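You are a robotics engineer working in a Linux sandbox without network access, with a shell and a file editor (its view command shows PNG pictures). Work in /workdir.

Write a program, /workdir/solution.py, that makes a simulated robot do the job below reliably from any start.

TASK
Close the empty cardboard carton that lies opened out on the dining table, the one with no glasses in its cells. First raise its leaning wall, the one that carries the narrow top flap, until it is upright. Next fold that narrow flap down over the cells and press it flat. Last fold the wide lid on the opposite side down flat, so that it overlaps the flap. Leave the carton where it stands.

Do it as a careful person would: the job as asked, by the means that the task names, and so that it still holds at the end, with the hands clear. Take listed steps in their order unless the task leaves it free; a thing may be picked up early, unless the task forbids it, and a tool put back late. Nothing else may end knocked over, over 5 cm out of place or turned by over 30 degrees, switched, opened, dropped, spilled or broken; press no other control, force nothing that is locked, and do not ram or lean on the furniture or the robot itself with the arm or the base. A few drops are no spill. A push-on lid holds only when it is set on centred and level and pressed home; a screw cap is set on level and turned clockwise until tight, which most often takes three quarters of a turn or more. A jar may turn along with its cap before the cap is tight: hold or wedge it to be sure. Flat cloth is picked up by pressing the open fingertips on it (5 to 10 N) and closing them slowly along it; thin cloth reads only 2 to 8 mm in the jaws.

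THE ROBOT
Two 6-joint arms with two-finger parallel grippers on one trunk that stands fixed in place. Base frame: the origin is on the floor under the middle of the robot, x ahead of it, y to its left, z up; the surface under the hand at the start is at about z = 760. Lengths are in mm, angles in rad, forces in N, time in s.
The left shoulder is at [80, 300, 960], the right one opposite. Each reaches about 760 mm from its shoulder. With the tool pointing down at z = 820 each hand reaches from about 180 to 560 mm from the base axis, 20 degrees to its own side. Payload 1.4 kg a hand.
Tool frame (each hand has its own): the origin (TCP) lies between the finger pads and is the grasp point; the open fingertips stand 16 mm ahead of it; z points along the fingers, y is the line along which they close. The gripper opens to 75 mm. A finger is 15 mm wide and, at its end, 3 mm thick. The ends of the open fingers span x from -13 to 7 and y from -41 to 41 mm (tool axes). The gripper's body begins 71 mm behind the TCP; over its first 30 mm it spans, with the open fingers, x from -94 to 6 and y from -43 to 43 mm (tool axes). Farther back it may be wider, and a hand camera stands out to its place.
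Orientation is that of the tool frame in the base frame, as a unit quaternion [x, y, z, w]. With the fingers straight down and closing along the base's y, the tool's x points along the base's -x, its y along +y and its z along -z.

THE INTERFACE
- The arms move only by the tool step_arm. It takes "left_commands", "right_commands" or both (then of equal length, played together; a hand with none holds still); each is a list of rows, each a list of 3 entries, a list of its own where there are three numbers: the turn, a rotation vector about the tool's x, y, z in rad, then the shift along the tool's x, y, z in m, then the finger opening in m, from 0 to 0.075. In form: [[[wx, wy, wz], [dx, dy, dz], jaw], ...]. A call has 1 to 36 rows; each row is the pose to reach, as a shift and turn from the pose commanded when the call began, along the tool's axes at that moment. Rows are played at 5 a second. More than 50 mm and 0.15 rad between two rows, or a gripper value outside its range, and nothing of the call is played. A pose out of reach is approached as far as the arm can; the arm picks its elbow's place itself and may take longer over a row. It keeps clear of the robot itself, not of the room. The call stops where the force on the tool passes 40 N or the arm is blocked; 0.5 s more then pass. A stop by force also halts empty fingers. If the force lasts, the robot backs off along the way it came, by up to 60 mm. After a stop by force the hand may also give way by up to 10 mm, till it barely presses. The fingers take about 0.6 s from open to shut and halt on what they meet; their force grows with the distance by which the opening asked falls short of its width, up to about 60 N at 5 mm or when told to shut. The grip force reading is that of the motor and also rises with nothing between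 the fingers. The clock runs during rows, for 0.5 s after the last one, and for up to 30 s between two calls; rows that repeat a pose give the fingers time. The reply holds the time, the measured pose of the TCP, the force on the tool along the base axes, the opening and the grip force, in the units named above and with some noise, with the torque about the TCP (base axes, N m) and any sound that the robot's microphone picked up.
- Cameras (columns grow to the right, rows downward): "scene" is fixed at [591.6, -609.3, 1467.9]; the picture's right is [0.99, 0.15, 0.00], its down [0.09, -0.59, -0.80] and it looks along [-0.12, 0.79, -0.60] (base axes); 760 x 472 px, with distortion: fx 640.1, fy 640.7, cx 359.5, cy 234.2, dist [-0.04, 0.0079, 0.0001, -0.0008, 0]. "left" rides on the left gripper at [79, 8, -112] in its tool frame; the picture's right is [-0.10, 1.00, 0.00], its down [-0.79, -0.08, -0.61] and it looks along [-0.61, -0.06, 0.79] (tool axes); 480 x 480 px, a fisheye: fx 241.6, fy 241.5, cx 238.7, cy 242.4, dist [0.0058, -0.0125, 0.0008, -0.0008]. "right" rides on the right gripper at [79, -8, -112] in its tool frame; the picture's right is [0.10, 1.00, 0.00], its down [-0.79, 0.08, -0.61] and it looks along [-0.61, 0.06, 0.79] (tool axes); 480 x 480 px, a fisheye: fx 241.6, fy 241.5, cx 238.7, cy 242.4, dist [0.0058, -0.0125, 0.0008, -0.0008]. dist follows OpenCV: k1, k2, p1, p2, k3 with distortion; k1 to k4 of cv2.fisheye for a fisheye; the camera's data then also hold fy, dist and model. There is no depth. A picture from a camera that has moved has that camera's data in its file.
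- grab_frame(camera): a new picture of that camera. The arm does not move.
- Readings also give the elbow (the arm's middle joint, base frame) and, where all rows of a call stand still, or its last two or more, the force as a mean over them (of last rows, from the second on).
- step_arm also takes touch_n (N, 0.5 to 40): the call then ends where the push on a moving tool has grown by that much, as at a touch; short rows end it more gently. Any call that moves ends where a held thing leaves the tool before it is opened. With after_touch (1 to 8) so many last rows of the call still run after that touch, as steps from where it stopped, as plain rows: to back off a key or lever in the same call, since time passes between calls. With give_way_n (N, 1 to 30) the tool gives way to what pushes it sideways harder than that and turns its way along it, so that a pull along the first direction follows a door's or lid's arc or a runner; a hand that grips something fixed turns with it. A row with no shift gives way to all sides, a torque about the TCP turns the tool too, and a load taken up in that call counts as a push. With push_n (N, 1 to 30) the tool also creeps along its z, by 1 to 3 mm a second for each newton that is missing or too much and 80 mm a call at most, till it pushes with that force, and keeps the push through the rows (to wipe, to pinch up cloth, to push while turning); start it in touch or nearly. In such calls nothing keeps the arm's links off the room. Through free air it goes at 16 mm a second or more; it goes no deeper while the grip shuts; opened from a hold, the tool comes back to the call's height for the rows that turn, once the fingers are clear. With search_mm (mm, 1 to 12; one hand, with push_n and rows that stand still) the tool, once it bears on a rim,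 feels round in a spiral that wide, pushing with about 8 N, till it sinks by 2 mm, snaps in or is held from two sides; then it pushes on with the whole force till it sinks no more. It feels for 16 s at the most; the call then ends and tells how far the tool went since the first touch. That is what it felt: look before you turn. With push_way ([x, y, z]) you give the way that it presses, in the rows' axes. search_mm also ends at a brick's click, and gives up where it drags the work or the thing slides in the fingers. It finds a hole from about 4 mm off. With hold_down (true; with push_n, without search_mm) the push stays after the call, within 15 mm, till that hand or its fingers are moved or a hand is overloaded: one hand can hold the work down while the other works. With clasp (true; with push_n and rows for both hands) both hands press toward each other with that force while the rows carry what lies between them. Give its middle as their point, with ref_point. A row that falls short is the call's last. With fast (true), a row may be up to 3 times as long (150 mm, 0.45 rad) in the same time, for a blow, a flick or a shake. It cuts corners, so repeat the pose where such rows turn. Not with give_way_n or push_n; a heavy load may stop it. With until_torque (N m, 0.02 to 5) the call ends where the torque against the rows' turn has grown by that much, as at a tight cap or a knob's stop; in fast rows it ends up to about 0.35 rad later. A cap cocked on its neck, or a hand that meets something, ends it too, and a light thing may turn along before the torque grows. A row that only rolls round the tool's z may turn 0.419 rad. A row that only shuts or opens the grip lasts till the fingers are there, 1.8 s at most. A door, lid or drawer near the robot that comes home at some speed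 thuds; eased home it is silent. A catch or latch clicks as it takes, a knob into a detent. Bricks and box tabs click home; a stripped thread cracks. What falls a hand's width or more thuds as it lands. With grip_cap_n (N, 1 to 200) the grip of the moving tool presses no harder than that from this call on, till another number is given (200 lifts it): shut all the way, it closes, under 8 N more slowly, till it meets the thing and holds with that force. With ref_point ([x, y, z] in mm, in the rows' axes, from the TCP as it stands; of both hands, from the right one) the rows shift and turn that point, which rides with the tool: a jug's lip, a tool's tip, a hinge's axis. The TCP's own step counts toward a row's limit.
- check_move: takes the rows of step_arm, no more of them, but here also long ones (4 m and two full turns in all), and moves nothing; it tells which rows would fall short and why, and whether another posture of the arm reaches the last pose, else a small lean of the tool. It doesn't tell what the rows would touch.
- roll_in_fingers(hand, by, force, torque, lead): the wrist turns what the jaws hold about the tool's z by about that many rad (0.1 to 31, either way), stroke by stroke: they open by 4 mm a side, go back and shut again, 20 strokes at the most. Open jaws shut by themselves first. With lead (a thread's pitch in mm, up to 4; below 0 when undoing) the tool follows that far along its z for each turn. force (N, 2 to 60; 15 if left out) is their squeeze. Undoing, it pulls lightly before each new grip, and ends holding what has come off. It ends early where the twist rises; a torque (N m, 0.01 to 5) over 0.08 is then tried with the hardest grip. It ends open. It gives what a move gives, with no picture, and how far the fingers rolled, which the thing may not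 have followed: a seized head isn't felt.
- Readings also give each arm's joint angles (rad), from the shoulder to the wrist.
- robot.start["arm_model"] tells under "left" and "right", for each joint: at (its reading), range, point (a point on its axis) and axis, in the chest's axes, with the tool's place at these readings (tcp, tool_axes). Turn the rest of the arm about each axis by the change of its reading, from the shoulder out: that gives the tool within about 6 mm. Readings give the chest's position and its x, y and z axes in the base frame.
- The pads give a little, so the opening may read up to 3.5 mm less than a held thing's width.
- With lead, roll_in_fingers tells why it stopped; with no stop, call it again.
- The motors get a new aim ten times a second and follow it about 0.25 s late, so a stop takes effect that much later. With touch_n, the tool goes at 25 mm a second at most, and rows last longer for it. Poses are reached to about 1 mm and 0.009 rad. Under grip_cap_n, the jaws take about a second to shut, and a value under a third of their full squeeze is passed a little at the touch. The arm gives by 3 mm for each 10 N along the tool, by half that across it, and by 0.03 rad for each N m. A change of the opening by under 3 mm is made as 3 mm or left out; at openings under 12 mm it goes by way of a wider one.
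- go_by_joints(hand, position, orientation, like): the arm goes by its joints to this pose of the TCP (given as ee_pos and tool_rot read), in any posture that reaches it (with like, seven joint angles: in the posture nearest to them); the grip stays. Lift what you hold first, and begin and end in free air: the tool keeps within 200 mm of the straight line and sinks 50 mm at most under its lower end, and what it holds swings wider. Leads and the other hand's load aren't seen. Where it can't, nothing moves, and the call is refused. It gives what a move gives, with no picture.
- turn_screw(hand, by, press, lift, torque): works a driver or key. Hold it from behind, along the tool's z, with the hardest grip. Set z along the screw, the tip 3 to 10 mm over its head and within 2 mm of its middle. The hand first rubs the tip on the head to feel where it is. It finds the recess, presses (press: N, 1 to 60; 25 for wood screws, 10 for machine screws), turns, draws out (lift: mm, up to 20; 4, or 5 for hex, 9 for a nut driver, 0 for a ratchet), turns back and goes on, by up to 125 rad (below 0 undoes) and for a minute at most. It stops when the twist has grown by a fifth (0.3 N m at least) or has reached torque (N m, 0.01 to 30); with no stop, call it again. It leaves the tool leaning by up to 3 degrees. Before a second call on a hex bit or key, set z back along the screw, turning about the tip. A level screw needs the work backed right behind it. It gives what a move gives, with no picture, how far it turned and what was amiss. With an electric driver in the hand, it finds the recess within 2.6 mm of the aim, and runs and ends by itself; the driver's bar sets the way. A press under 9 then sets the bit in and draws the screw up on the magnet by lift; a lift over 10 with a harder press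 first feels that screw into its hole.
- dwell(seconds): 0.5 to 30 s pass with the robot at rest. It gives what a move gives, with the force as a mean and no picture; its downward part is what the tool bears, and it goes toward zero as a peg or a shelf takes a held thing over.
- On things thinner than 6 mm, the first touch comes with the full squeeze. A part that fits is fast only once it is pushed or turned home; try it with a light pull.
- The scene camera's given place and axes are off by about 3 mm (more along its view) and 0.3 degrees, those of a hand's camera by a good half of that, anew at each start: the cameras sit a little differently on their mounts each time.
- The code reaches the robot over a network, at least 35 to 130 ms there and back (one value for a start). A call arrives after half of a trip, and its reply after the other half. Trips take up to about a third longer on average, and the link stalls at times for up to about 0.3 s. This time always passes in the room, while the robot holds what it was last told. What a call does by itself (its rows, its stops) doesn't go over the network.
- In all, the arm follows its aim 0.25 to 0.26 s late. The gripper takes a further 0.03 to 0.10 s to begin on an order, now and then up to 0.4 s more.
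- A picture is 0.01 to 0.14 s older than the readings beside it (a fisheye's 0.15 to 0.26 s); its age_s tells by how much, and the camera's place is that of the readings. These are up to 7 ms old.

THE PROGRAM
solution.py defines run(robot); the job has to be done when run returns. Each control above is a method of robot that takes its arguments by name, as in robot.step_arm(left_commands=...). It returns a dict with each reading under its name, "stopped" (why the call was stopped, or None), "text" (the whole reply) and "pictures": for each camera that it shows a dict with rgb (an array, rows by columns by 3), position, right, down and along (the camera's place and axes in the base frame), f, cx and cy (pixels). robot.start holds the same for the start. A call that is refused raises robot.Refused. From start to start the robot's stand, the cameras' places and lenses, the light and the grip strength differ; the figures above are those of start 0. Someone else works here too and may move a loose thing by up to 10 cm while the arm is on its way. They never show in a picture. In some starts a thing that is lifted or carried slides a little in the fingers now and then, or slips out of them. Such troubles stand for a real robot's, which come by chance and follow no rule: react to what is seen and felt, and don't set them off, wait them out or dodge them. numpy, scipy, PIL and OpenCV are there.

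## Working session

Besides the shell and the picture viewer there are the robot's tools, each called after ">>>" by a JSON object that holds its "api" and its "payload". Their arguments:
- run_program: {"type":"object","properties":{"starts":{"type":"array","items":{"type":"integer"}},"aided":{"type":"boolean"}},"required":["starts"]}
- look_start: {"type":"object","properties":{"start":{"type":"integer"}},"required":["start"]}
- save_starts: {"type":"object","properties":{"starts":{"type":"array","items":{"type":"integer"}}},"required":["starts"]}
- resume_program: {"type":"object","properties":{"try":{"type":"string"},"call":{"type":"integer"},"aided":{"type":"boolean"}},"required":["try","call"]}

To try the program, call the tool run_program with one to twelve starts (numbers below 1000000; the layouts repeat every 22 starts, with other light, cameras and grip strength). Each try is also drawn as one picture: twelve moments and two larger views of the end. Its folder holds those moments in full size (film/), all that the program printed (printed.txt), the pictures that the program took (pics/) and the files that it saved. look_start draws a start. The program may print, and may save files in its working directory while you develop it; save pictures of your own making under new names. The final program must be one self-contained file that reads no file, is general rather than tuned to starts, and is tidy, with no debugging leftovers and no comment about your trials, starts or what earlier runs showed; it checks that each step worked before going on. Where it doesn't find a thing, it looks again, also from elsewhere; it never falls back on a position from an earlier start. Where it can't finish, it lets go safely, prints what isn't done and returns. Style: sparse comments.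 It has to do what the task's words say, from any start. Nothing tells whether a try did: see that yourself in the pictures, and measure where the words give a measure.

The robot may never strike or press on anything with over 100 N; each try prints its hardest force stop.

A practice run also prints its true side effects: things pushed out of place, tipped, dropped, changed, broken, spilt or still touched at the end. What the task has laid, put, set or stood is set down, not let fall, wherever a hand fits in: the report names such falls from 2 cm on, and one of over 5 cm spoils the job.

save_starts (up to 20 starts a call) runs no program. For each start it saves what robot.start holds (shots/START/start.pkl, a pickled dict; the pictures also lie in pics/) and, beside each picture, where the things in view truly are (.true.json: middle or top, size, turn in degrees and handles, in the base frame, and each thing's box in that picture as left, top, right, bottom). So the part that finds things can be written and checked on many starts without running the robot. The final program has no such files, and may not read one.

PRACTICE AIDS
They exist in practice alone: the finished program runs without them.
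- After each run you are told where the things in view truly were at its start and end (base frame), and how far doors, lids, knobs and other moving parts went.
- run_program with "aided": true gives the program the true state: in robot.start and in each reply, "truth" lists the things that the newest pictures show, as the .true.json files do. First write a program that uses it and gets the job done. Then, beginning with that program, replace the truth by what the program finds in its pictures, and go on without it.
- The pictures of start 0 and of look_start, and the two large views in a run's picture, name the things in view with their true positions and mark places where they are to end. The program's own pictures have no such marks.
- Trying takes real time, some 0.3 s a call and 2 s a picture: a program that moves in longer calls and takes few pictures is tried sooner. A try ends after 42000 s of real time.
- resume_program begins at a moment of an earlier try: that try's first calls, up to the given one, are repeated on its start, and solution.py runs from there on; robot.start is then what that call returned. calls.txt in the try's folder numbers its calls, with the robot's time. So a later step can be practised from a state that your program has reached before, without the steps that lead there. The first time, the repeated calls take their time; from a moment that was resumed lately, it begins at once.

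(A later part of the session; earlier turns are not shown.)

>>> {"api": "run_program", "payload": {"starts": [220,221,222,223,224,225,226,227,228,229,230,231], "aided": false}}

```text
start 220: the program ran to its end; ended at 159 s after 67 calls; force stops 0; side effects: none; picture: runs/021_start220/film.png
truly, at the start (base frame, mm): shelf carton front wall middle [520.0, 88.0, 785.0], turned to 45.2 degrees (shut 0.0, open 90.0); shelf carton top flap middle [490.0, 118.0, 827.0], turned to 90.0 degrees (shut 0.0, open 100.0); shelf carton lid middle [659.0, -51.0, 892.0], turned to 100.0 degrees (shut 0.0, open 100.0); shelf carton slotted tuck middle [482.0, 126.0, 853.0], turned to 0.0 degrees (shut 0.0, open 80.0); round tray middle [587.0, -346.0, 772.0], turned -135.0 degrees; shelf carton middle [594.0, 14.0, 793.0], turned -135.0 degrees; shelf carton back wall middle [652.0, -43.0, 796.0], turned to 0.0 degrees (shut 0.0, open 90.0); coaster middle [742.0, -530.0, 763.0], turned -135.0 degrees; coaster middle [665.0, -636.0, 763.0], turned -115.0 degrees
truly, at the end (base frame, mm): shelf carton front wall middle [538.0, 70.0, 795.0], turned to -0.0 degrees (shut 0.0, open 90.0); shelf carton top flap middle [556.0, 52.0, 828.0], turned to -0.0 degrees (shut 0.0, open 100.0); shelf carton lid middle [608.0, -1.0, 830.0], turned to -0.0 degrees (shut 0.0, open 100.0); round tray middle [587.0, -346.0, 772.0], turned -135.0 degrees; shelf carton middle [595.0, 12.0, 793.0], turned -135.0 degrees; shelf carton back wall middle [652.0, -46.0, 796.0], turned to -0.0 degrees (shut 0.0, open 90.0)
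truly, parts that move: shelf carton front wall turns from 0 (shut) to 90 (open) degrees: 45.2 at the start, -0 to 45.5 on the way, -0 at the end; shelf carton top flap turns from 0 (shut) to 100 (open) degrees: 90 at the start, -0 to 90.2 on the way, -0 at the end; shelf carton lid turns from 0 (shut) to 100 (open) degrees: 100 at the start, -0 to 100.4 on the way, -0 at the end; shelf carton slotted tuck turns from 0 (shut) to 80 (open) degrees: 0 at the start, 0 to 0.1 on the way, 0.1 at the end; shelf carton back wall turns from 0 (shut) to 90 (open) degrees: 0 at the start, 0 to 0.3 on the way, -0 at the end; table carton front wall turns from 0 (shut) to 90 (open) degrees: -0 at the start, -0 to -0 on the way, -0 at the end; table carton top flap turns from 0 (shut) to 100 (open) degrees: -0 at the start, -0 to -0 on the way, -0 at the end; table carton slotted tuck turns from 0 (shut) to 80 (open) degrees: 0 at the start, 0 to 0 on the way, 0 at the end

start 221: the program ran to its end; ended at 153 s after 66 calls; force stops 0; side effects: none; picture: runs/021_start221/film.png
truly, at the start (base frame, mm): shelf carton front wall middle [449.0, 18.0, 785.0], turned to 45.2 degrees (shut 0.0, open 90.0); shelf carton top flap middle [419.0, 47.0, 827.0], turned to 90.0 degrees (shut 0.0, open 100.0); shelf carton lid middle [589.0, -122.0, 892.0], turned to 100.0 degrees (shut 0.0, open 100.0); round tray middle [516.0, -417.0, 772.0], turned -135.0 degrees; shelf carton slotted tuck middle [411.0, 56.0, 853.0], turned to 0.0 degrees (shut 0.0, open 80.0); shelf carton back wall middle [581.0, -114.0, 796.0], turned to 0.0 degrees (shut 0.0, open 90.0); shelf carton middle [523.0, -57.0, 793.0], turned -135.0 degrees; coaster middle [672.0,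 -601.0, 763.0], turned -135.0 degrees; index card middle [778.0, -495.0, 760.0], turned -131.0 degrees
truly, at the end (base frame, mm): shelf carton front wall middle [469.0, -1.0, 795.0], turned to 0.1 degrees (shut 0.0, open 90.0); shelf carton top flap middle [487.0, -20.0, 828.0], turned to -0.0 degrees (shut 0.0, open 100.0); shelf carton lid middle [539.0, -73.0, 830.0], turned to -0.0 degrees (shut 0.0, open 100.0); round tray middle [516.0, -417.0, 772.0], turned -135.0 degrees; shelf carton back wall middle [583.0, -117.0, 796.0], turned to -0.0 degrees (shut 0.0, open 90.0); shelf carton middle [526.0, -59.0, 793.0], turned -135.0 degrees
truly, parts that move: shelf carton front wall turns from 0 (shut) to 90 (open) degrees: 45.2 at the start, -0 to 45.3 on the way, 0.1 at the end; shelf carton top flap turns from 0 (shut) to 100 (open) degrees: 90 at the start, -0 to 90.1 on the way, -0 at the end; shelf carton lid turns from 0 (shut) to 100 (open) degrees: 100 at the start, -0 to 100.4 on the way, -0 at the end; shelf carton slotted tuck turns from 0 (shut) to 80 (open) degrees: 0 at the start, 0 to 0.1 on the way, 0.1 at the end; shelf carton back wall turns from 0 (shut) to 90 (open) degrees: 0 at the start, 0 to 0.3 on the way, -0 at the end; table carton front wall turns from 0 (shut) to 90 (open) degrees: -0 at the start, -0 to -0 on the way, -0 at the end; table carton top flap turns from 0 (shut) to 100 (open) degrees: -0 at the start, -0 to -0 on the way, -0 at the end; table carton slotted tuck turns from 0 (shut) to 80 (open) degrees: 0 at the start, 0 to 0 on the way, 0 at the end

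start 222: the program ran to its end; ended at 158 s after 69 calls; force stops 0; side effects: none; picture: runs/021_start222/film.png
truly, at the start (base frame, mm): shelf carton front wall middle [484.0, 53.0, 785.0], turned to 45.2 degrees (shut 0.0, open 90.0); shelf carton top flap middle [455.0, 83.0, 827.0], turned to 90.0 degrees (shut 0.0, open 100.0); shelf carton lid middle [624.0, -87.0, 892.0], turned to 100.0 degrees (shut 0.0, open 100.0); round tray middle [552.0, -382.0, 772.0], turned -135.0 degrees; shelf carton slotted tuck middle [446.0, 91.0, 853.0], turned to 0.0 degrees (shut 0.0, open 80.0); shelf carton back wall middle [616.0, -79.0, 796.0], turned to 0.0 degrees (shut 0.0, open 90.0); shelf carton middle [559.0, -21.0, 793.0], turned -135.0 degrees; coaster middle [707.0, -566.0, 763.0], turned -135.0 degrees
truly, at the end (base frame, mm): shelf carton front wall middle [501.0, 37.0, 795.0], turned to 0.1 degrees (shut 0.0, open 90.0); shelf carton top flap middle [520.0, 18.0, 828.0], turned to -0.0 degrees (shut 0.0, open 100.0); shelf carton lid middle [572.0, -35.0, 830.0], turned to -0.0 degrees (shut 0.0, open 100.0); round tray middle [552.0, -382.0, 772.0], turned -135.0 degrees; shelf carton back wall middle [616.0, -79.0, 796.0], turned to -0.0 degrees (shut 0.0, open 90.0); shelf carton middle [559.0, -21.0, 793.0], turned -136.0 degrees
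truly, parts that move: shelf carton front wall turns from 0 (shut) to 90 (open) degrees: 45.2 at the start, -0 to 45.6 on the way, 0.1 at the end; shelf carton top flap turns from 0 (shut) to 100 (open) degrees: 90 at the start, -0 to 90.2 on the way, -0 at the end; shelf carton lid turns from 0 (shut) to 100 (open) degrees: 100 at the start, -0 to 100.4 on the way, -0 at the end; shelf carton slotted tuck turns from 0 (shut) to 80 (open) degrees: 0 at the start, 0 to 0.1 on the way, 0.1 at the end; shelf carton back wall turns from 0 (shut) to 90 (open) degrees: 0 at the start, 0 to 0.3 on the way, -0 at the end; table carton front wall turns from 0 (shut) to 90 (open) degrees: -0 at the start, -0 to -0 on the way, -0 at the end; table carton top flap turns from 0 (shut) to 100 (open) degrees: -0 at the start, -0 to -0 on the way, -0 at the end; table carton slotted tuck turns from 0 (shut) to 80 (open) degrees: 0 at the start, 0 to 0 on the way, 0 at the end

start 223: the program ran to its end; ended at 155 s after 67 calls; force stops 0; side effects: none; picture: runs/021_start223/film.png
truly, at the start (base frame, mm): shelf carton front wall middle [520.0, 88.0, 785.0], turned to 45.2 degrees (shut 0.0, open 90.0); shelf carton top flap middle [490.0, 118.0, 827.0], turned to 90.0 degrees (shut 0.0, open 100.0); shelf carton lid middle [659.0, -51.0, 892.0], turned to 100.0 degrees (shut 0.0, open 100.0); shelf carton slotted tuck middle [482.0, 126.0, 853.0], turned to 0.0 degrees (shut 0.0, open 80.0); round tray middle [587.0, -346.0, 772.0], turned -135.0 degrees; shelf carton middle [594.0, 14.0, 793.0], turned -135.0 degrees; shelf carton back wall middle [652.0, -43.0, 796.0], turned to 0.0 degrees (shut 0.0, open 90.0); coaster middle [742.0,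 -530.0, 763.0], turned -135.0 degrees; coaster middle [665.0, -636.0, 763.0], turned -115.0 degrees
truly, at the end (base frame, mm): shelf carton front wall middle [534.0, 75.0, 795.0], turned to -0.0 degrees (shut 0.0, open 90.0); shelf carton top flap middle [553.0, 56.0, 828.0], turned to -0.0 degrees (shut 0.0, open 100.0); shelf carton lid middle [605.0, 3.0, 830.0], turned to -0.0 degrees (shut 0.0, open 100.0); round tray middle [587.0, -346.0, 772.0], turned -135.0 degrees; shelf carton back wall middle [649.0, -41.0, 796.0], turned to -0.0 degrees (shut 0.0, open 90.0); shelf carton middle [592.0, 17.0, 793.0], turned -135.0 degrees
truly, parts that move: shelf carton front wall turns from 0 (shut) to 90 (open) degrees: 45.2 at the start, -0 to 45.8 on the way, -0 at the end; shelf carton top flap turns from 0 (shut) to 100 (open) degrees: 90 at the start, -0 to 90.2 on the way, -0 at the end; shelf carton lid turns from 0 (shut) to 100 (open) degrees: 100 at the start, -0 to 100.4 on the way, -0 at the end; shelf carton slotted tuck turns from 0 (shut) to 80 (open) degrees: 0 at the start, 0 to 0.1 on the way, 0.1 at the end; shelf carton back wall turns from 0 (shut) to 90 (open) degrees: 0 at the start, 0 to 0.3 on the way, -0 at the end; table carton front wall turns from 0 (shut) to 90 (open) degrees: -0 at the start, -0 to -0 on the way, -0 at the end; table carton top flap turns from 0 (shut) to 100 (open) degrees: -0 at the start, -0 to -0 on the way, -0 at the end; table carton slotted tuck turns from 0 (shut) to 80 (open) degrees: 0 at the start, 0 to 0 on the way, 0 at the end

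start 224: the program ran to its end; ended at 155 s after 68 calls; force stops 0; side effects: none; picture: runs/021_start224/film.png
truly, at the start (base frame, mm): shelf carton front wall middle [449.0, 18.0, 785.0], turned to 45.2 degrees (shut 0.0, open 90.0); shelf carton top flap middle [419.0, 47.0, 827.0], turned to 90.0 degrees (shut 0.0, open 100.0); shelf carton lid middle [589.0, -122.0, 892.0], turned to 100.0 degrees (shut 0.0, open 100.0); round tray middle [516.0, -417.0, 772.0], turned -135.0 degrees; shelf carton slotted tuck middle [411.0, 56.0, 853.0], turned to 0.0 degrees (shut 0.0, open 80.0); shelf carton back wall middle [581.0, -114.0, 796.0], turned to 0.0 degrees (shut 0.0, open 90.0); shelf carton middle [523.0, -57.0, 793.0], turned -135.0 degrees; coaster middle [672.0, -601.0, 763.0], turned -135.0 degrees
truly, at the end (base frame, mm): shelf carton front wall middle [467.0, 0.0, 795.0], turned to -0.0 degrees (shut 0.0, open 90.0); shelf carton top flap middle [485.0, -19.0, 828.0], turned to -0.0 degrees (shut 0.0, open 100.0); shelf carton lid middle [537.0, -71.0, 830.0], turned to -0.0 degrees (shut 0.0, open 100.0); round tray middle [516.0, -417.0, 772.0], turned -135.0 degrees; shelf carton back wall middle [581.0, -116.0, 796.0], turned to -0.0 degrees (shut 0.0, open 90.0); shelf carton middle [524.0, -58.0, 793.0], turned -135.0 degrees
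truly, parts that move: shelf carton front wall turns from 0 (shut) to 90 (open) degrees: 45.2 at the start, -0 to 45.3 on the way, -0 at the end; shelf carton top flap turns from 0 (shut) to 100 (open) degrees: 90 at the start, -0 to 90 on the way, -0 at the end; shelf carton lid turns from 0 (shut) to 100 (open) degrees: 100 at the start, -0 to 100.4 on the way, -0 at the end; shelf carton slotted tuck turns from 0 (shut) to 80 (open) degrees: 0 at the start, 0 to 0.1 on the way, 0.1 at the end; shelf carton back wall turns from 0 (shut) to 90 (open) degrees: 0 at the start, 0 to 0.3 on the way, -0 at the end; table carton front wall turns from 0 (shut) to 90 (open) degrees: -0 at the start, -0 to -0 on the way, -0 at the end; table carton top flap turns from 0 (shut) to 100 (open) degrees: -0 at the start, -0 to -0 on the way, -0 at the end

start 225: the program ran to its end; ended at 152 s after 65 calls; force stops 0; side effects: none; picture: runs/021_start225/film.png
truly, at the start (base frame, mm): shelf carton front wall middle [484.0, 53.0, 785.0], turned to 45.2 degrees (shut 0.0, open 90.0); shelf carton top flap middle [455.0, 83.0, 827.0], turned to 90.0 degrees (shut 0.0, open 100.0); shelf carton lid middle [624.0, -87.0, 892.0], turned to 100.0 degrees (shut 0.0, open 100.0); round tray middle [552.0, -382.0, 772.0], turned -135.0 degrees; shelf carton slotted tuck middle [446.0, 91.0, 853.0], turned to 0.0 degrees (shut 0.0, open 80.0); shelf carton back wall middle [616.0, -79.0, 796.0], turned to 0.0 degrees (shut 0.0, open 90.0); shelf carton middle [559.0, -21.0, 793.0], turned -135.0 degrees; coaster middle [707.0, -566.0, 763.0], turned -135.0 degrees
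truly, at the end (base frame, mm): shelf carton front wall middle [501.0, 37.0, 795.0], turned to -0.0 degrees (shut 0.0, open 90.0); shelf carton top flap middle [519.0, 18.0, 828.0], turned to -0.0 degrees (shut 0.0, open 100.0); shelf carton lid middle [571.0, -34.0, 830.0], turned to -0.0 degrees (shut 0.0, open 100.0); round tray middle [552.0, -382.0, 772.0], turned -135.0 degrees; shelf carton back wall middle [615.0, -79.0, 796.0], turned to -0.0 degrees (shut 0.0, open 90.0); shelf carton middle [558.0, -21.0, 793.0], turned -135.0 degrees
truly, parts that move: shelf carton front wall turns from 0 (shut) to 90 (open) degrees: 45.2 at the start, -0 to 45.5 on the way, -0 at the end; shelf carton top flap turns from 0 (shut) to 100 (open) degrees: 90 at the start, -0 to 90.1 on the way, -0 at the end; shelf carton lid turns from 0 (shut) to 100 (open) degrees: 100 at the start, -0 to 100.4 on the way, -0 at the end; shelf carton slotted tuck turns from 0 (shut) to 80 (open) degrees: 0 at the start, 0 to 0.1 on the way, 0.1 at the end; shelf carton back wall turns from 0 (shut) to 90 (open) degrees: 0 at the start, 0 to 0.4 on the way, -0 at the end; table carton front wall turns from 0 (shut) to 90 (open) degrees: -0 at the start, -0 to -0 on the way, -0 at the end; table carton top flap turns from 0 (shut) to 100 (open) degrees: -0 at the start, -0 to -0 on the way, -0 at the end; table carton slotted tuck turns from 0 (shut) to 80 (open) degrees: 0 at the start, 0 to 0 on the way, 0 at the end

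start 226: the program ran to its end; ended at 164 s after 68 calls; force stops 0; side effects: none; picture: runs/021_start226/film.png
truly, at the start (base frame, mm): shelf carton front wall middle [520.0, 88.0, 785.0], turned to 45.2 degrees (shut 0.0, open 90.0); shelf carton top flap middle [490.0, 118.0, 827.0], turned to 90.0 degrees (shut 0.0, open 100.0); shelf carton lid middle [659.0, -51.0, 892.0], turned to 100.0 degrees (shut 0.0, open 100.0); shelf carton slotted tuck middle [482.0, 126.0, 853.0], turned to 0.0 degrees (shut 0.0, open 80.0); round tray middle [587.0, -346.0, 772.0], turned -135.0 degrees; shelf carton middle [594.0, 14.0, 793.0], turned -135.0 degrees; shelf carton back wall middle [652.0, -43.0, 796.0], turned to 0.0 degrees (shut 0.0, open 90.0); coaster middle [742.0, -530.0, 763.0], turned -135.0 degrees; coaster middle [665.0, -636.0, 763.0], turned -115.0 degrees
truly, at the end (base frame, mm): shelf carton front wall middle [536.0, 74.0, 795.0], turned to -0.0 degrees (shut 0.0, open 90.0); shelf carton top flap middle [554.0, 55.0, 828.0], turned to -0.0 degrees (shut 0.0, open 100.0); shelf carton lid middle [606.0, 2.0, 830.0], turned to -0.0 degrees (shut 0.0, open 100.0); round tray middle [587.0, -346.0, 772.0], turned -135.0 degrees; shelf carton middle [593.0, 16.0, 793.0], turned -136.0 degrees; shelf carton back wall middle [650.0, -42.0, 796.0], turned to -0.0 degrees (shut 0.0, open 90.0)
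truly, parts that move: shelf carton front wall turns from 0 (shut) to 90 (open) degrees: 45.2 at the start, -0 to 45.7 on the way, -0 at the end; shelf carton top flap turns from 0 (shut) to 100 (open) degrees: 90 at the start, -0 to 90.2 on the way, -0 at the end; shelf carton lid turns from 0 (shut) to 100 (open) degrees: 100 at the start, -0 to 100.4 on the way, -0 at the end; shelf carton slotted tuck turns from 0 (shut) to 80 (open) degrees: 0 at the start, 0 to 0.1 on the way, 0.1 at the end; shelf carton back wall turns from 0 (shut) to 90 (open) degrees: 0 at the start, 0 to 0.3 on the way, -0 at the end; table carton front wall turns from 0 (shut) to 90 (open) degrees: -0 at the start, -0 to -0 on the way, -0 at the end; table carton top flap turns from 0 (shut) to 100 (open) degrees: -0 at the start, -0 to -0 on the way, -0 at the end

start 227: the program ran to its end; ended at 154 s after 65 calls; force stops 0; side effects: none; picture: runs/021_start227/film.png
truly, at the start (base frame, mm): shelf carton front wall middle [449.0, 18.0, 785.0], turned to 45.2 degrees (shut 0.0, open 90.0); shelf carton top flap middle [419.0, 47.0, 827.0], turned to 90.0 degrees (shut 0.0, open 100.0); shelf carton lid middle [589.0, -122.0, 892.0], turned to 100.0 degrees (shut 0.0, open 100.0); round tray middle [516.0, -417.0, 772.0], turned -135.0 degrees; shelf carton slotted tuck middle [411.0, 56.0, 853.0], turned to 0.0 degrees (shut 0.0, open 80.0); shelf carton back wall middle [581.0, -114.0, 796.0], turned to 0.0 degrees (shut 0.0, open 90.0); shelf carton middle [523.0, -57.0, 793.0], turned -135.0 degrees; coaster middle [672.0, -601.0, 763.0], turned -135.0 degrees; index card middle [778.0, -495.0, 760.0], turned -131.0 degrees
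truly, at the end (base frame, mm): shelf carton front wall middle [464.0, 2.0, 795.0], turned to -0.0 degrees (shut 0.0, open 90.0); shelf carton top flap middle [483.0, -17.0, 828.0], turned to -0.0 degrees (shut 0.0, open 100.0); shelf carton lid middle [535.0, -69.0, 830.0], turned to -0.0 degrees (shut 0.0, open 100.0); round tray middle [516.0, -417.0, 772.0], turned -135.0 degrees; shelf carton back wall middle [579.0, -113.0, 796.0], turned to -0.0 degrees (shut 0.0, open 90.0); shelf carton middle [522.0, -56.0, 793.0], turned -135.0 degrees
truly, parts that move: shelf carton front wall turns from 0 (shut) to 90 (open) degrees: 45.2 at the start, -0 to 45.5 on the way, -0 at the end; shelf carton top flap turns from 0 (shut) to 100 (open) degrees: 90 at the start, -0 to 90.1 on the way, -0 at the end; shelf carton lid turns from 0 (shut) to 100 (open) degrees: 100 at the start, -0 to 100.4 on the way, -0 at the end; shelf carton slotted tuck turns from 0 (shut) to 80 (open) degrees: 0 at the start, 0 to 0.1 on the way, 0.1 at the end; shelf carton back wall turns from 0 (shut) to 90 (open) degrees: 0 at the start, 0 to 0.3 on the way, -0 at the end; table carton front wall turns from 0 (shut) to 90 (open) degrees: -0 at the start, -0 to -0 on the way, -0 at the end; table carton top flap turns from 0 (shut) to 100 (open) degrees: -0 at the start, -0 to -0 on the way, -0 at the end; table carton slotted tuck turns from 0 (shut) to 80 (open) degrees: 0 at the start, 0 to 0 on the way, 0 at the end

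start 228: the program ran to its end; ended at 162 s after 69 calls; force stops 0; side effects: none; picture: runs/021_start228/film.png
truly, at the start (base frame, mm): shelf carton front wall middle [484.0, 53.0, 785.0], turned to 45.2 degrees (shut 0.0, open 90.0); shelf carton top flap middle [455.0, 83.0, 827.0], turned to 90.0 degrees (shut 0.0, open 100.0); shelf carton lid middle [624.0, -87.0, 892.0], turned to 100.0 degrees (shut 0.0, open 100.0); round tray middle [552.0, -382.0, 772.0], turned -135.0 degrees; shelf carton slotted tuck middle [446.0, 91.0, 853.0], turned to 0.0 degrees (shut 0.0, open 80.0); shelf carton back wall middle [616.0, -79.0, 796.0], turned to 0.0 degrees (shut 0.0, open 90.0); shelf carton middle [559.0, -21.0, 793.0], turned -135.0 degrees; coaster middle [707.0, -566.0, 763.0], turned -135.0 degrees
truly, at the end (base frame, mm): shelf carton front wall middle [505.0, 34.0, 795.0], turned to -0.0 degrees (shut 0.0, open 90.0); shelf carton top flap middle [523.0, 15.0, 828.0], turned to -0.0 degrees (shut 0.0, open 100.0); shelf carton lid middle [575.0, -38.0, 830.0], turned to -0.0 degrees (shut 0.0, open 100.0); round tray middle [552.0, -382.0, 772.0], turned -135.0 degrees; shelf carton back wall middle [618.0, -83.0, 796.0], turned to -0.0 degrees (shut 0.0, open 90.0); shelf carton middle [562.0, -25.0, 793.0], turned -136.0 degrees
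truly, parts that move: shelf carton front wall turns from 0 (shut) to 90 (open) degrees: 45.2 at the start, -0 to 45.4 on the way, -0 at the end; shelf carton top flap turns from 0 (shut) to 100 (open) degrees: 90 at the start, -0 to 90.2 on the way, -0 at the end; shelf carton lid turns from 0 (shut) to 100 (open) degrees: 100 at the start, -0 to 100.4 on the way, -0 at the end; shelf carton slotted tuck turns from 0 (shut) to 80 (open) degrees: 0 at the start, 0 to 0.1 on the way, 0.1 at the end; shelf carton back wall turns from 0 (shut) to 90 (open) degrees: 0 at the start, 0 to 0.5 on the way, -0 at the end; table carton front wall turns from 0 (shut) to 90 (open) degrees: -0 at the start, -0 to -0 on the way, -0 at the end; table carton top flap turns from 0 (shut) to 100 (open) degrees: -0 at the start, -0 to -0 on the way, -0 at the end

start 229: the program ran to its end; ended at 157 s after 67 calls; force stops 0; side effects: none; picture: runs/021_start229/film.png
truly, at the start (base frame, mm): shelf carton front wall middle [520.0, 88.0, 785.0], turned to 45.2 degrees (shut 0.0, open 90.0); shelf carton top flap middle [490.0, 118.0, 827.0], turned to 90.0 degrees (shut 0.0, open 100.0); shelf carton lid middle [659.0, -51.0, 892.0], turned to 100.0 degrees (shut 0.0, open 100.0); shelf carton slotted tuck middle [482.0, 126.0, 853.0], turned to 0.0 degrees (shut 0.0, open 80.0); round tray middle [587.0, -346.0, 772.0], turned -135.0 degrees; shelf carton middle [594.0, 14.0, 793.0], turned -135.0 degrees; shelf carton back wall middle [652.0, -43.0, 796.0], turned to 0.0 degrees (shut 0.0, open 90.0); coaster middle [742.0, -530.0, 763.0], turned -135.0 degrees; coaster middle [665.0, -636.0, 763.0], turned -115.0 degrees
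truly, at the end (base frame, mm): shelf carton front wall middle [538.0, 71.0, 795.0], turned to -0.0 degrees (shut 0.0, open 90.0); shelf carton top flap middle [556.0, 53.0, 828.0], turned to -0.0 degrees (shut 0.0, open 100.0); shelf carton lid middle [608.0, 0.0, 830.0], turned to -0.0 degrees (shut 0.0, open 100.0); round tray middle [587.0, -346.0, 772.0], turned -135.0 degrees; shelf carton back wall middle [652.0, -45.0, 796.0], turned to -0.0 degrees (shut 0.0, open 90.0); shelf carton middle [595.0, 13.0, 793.0], turned -135.0 degrees
truly, parts that move: shelf carton front wall turns from 0 (shut) to 90 (open) degrees: 45.2 at the start, -0 to 45.4 on the way, -0 at the end; shelf carton top flap turns from 0 (shut) to 100 (open) degrees: 90 at the start, -0 to 90.1 on the way, -0 at the end; shelf carton lid turns from 0 (shut) to 100 (open) degrees: 100 at the start, -0 to 100.4 on the way, -0 at the end; shelf carton slotted tuck turns from 0 (shut) to 80 (open) degrees: 0 at the start, 0 to 0.1 on the way, 0.1 at the end; shelf carton back wall turns from 0 (shut) to 90 (open) degrees: 0 at the start, 0 to 0.4 on the way, -0 at the end; table carton front wall turns from 0 (shut) to 90 (open) degrees: -0 at the start, -0 to -0 on the way, -0 at the end; table carton top flap turns from 0 (shut) to 100 (open) degrees: -0 at the start, -0 to -0 on the way, -0 at the end; table carton slotted tuck turns from 0 (shut) to 80 (open) degrees: 0 at the start, 0 to 0 on the way, 0 at the end

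start 230: the program ran to its end; ended at 154 s after 64 calls; force stops 0; side effects: none; picture: runs/021_start230/film.png
truly, at the start (base frame, mm): shelf carton front wall middle [449.0, 18.0, 785.0], turned to 45.2 degrees (shut 0.0, open 90.0); shelf carton top flap middle [419.0, 47.0, 827.0], turned to 90.0 degrees (shut 0.0, open 100.0); shelf carton lid middle [589.0, -122.0, 892.0], turned to 100.0 degrees (shut 0.0, open 100.0); round tray middle [516.0, -417.0, 772.0], turned -135.0 degrees; shelf carton slotted tuck middle [411.0, 56.0, 853.0], turned to 0.0 degrees (shut 0.0, open 80.0); shelf carton back wall middle [581.0, -114.0, 796.0], turned to 0.0 degrees (shut 0.0, open 90.0); shelf carton middle [523.0, -57.0, 793.0], turned -135.0 degrees; coaster middle [672.0, -601.0, 763.0], turned -135.0 degrees; index card middle [778.0, -495.0, 760.0], turned -131.0 degrees
truly, at the end (base frame, mm): shelf carton front wall middle [465.0, 4.0, 795.0], turned to -0.0 degrees (shut 0.0, open 90.0); shelf carton top flap middle [483.0, -15.0, 828.0], turned to -0.0 degrees (shut 0.0, open 100.0); shelf carton lid middle [535.0, -68.0, 830.0], turned to -0.0 degrees (shut 0.0, open 100.0); round tray middle [516.0, -417.0, 772.0], turned -135.0 degrees; shelf carton back wall middle [578.0, -112.0, 796.0], turned to -0.0 degrees (shut 0.0, open 90.0); shelf carton middle [522.0, -54.0, 793.0], turned -136.0 degrees
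truly, parts that move: shelf carton front wall turns from 0 (shut) to 90 (open) degrees: 45.2 at the start, -0 to 45.6 on the way, -0 at the end; shelf carton top flap turns from 0 (shut) to 100 (open) degrees: 90 at the start, -0 to 90.1 on the way, -0 at the end; shelf carton lid turns from 0 (shut) to 100 (open) degrees: 100 at the start, -0 to 100.4 on the way, -0 at the end; shelf carton slotted tuck turns from 0 (shut) to 80 (open) degrees: 0 at the start, 0 to 0.1 on the way, 0.1 at the end; shelf carton back wall turns from 0 (shut) to 90 (open) degrees: 0 at the start, 0 to 0.5 on the way, -0 at the end; table carton top flap turns from 0 (shut) to 100 (open) degrees: -0 at the start, -0 to -0 on the way, -0 at the end; table carton front wall turns from 0 (shut) to 90 (open) degrees: -0 at the start, -0 to -0 on the way, -0 at the end; table carton slotted tuck turns from 0 (shut) to 80 (open) degrees: 0 at the start, 0 to 0 on the way, 0 at the end

start 231: the program ran to its end; ended at 150 s after 68 calls; force stops 0; side effects: none; picture: runs/021_start231/film.png
truly, at the start (base frame, mm): shelf carton front wall middle [484.0, 53.0, 785.0], turned to 45.2 degrees (shut 0.0, open 90.0); shelf carton top flap middle [455.0, 83.0, 827.0], turned to 90.0 degrees (shut 0.0, open 100.0); shelf carton lid middle [624.0, -87.0, 892.0], turned to 100.0 degrees (shut 0.0, open 100.0); round tray middle [552.0, -382.0, 772.0], turned -135.0 degrees; shelf carton slotted tuck middle [446.0, 91.0, 853.0], turned to 0.0 degrees (shut 0.0, open 80.0); shelf carton back wall middle [616.0, -79.0, 796.0], turned to 0.0 degrees (shut 0.0, open 90.0); shelf carton middle [559.0, -21.0, 793.0], turned -135.0 degrees; coaster middle [707.0, -566.0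, 763.0], turned -135.0 degrees
truly, at the end (base frame, mm): shelf carton front wall middle [501.0, 37.0, 795.0], turned to -0.0 degrees (shut 0.0, open 90.0); shelf carton top flap middle [520.0, 18.0, 828.0], turned to -0.0 degrees (shut 0.0, open 100.0); shelf carton lid middle [572.0, -34.0, 830.0], turned to -0.0 degrees (shut 0.0, open 100.0); round tray middle [552.0, -382.0, 772.0], turned -135.0 degrees; shelf carton back wall middle [616.0, -79.0, 796.0], turned to -0.0 degrees (shut 0.0, open 90.0); shelf carton middle [558.0, -21.0, 793.0], turned -135.0 degrees
truly, parts that move: shelf carton front wall turns from 0 (shut) to 90 (open) degrees: 45.2 at the start, -0 to 45.5 on the way, -0 at the end; shelf carton top flap turns from 0 (shut) to 100 (open) degrees: 90 at the start, -0 to 90.2 on the way, -0 at the end; shelf carton lid turns from 0 (shut) to 100 (open) degrees: 100 at the start, -0 to 100.4 on the way, -0 at the end; shelf carton slotted tuck turns from 0 (shut) to 80 (open) degrees: 0 at the start, 0 to 0.1 on the way, 0.1 at the end; shelf carton back wall turns from 0 (shut) to 90 (open) degrees: 0 at the start, 0 to 0.3 on the way, -0 at the end; table carton front wall turns from 0 (shut) to 90 (open) degrees: -0 at the start, -0 to -0 on the way, -0 at the end; table carton top flap turns from 0 (shut) to 100 (open) degrees: -0 at the start, -0 to -0 on the way, -0 at the end
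```

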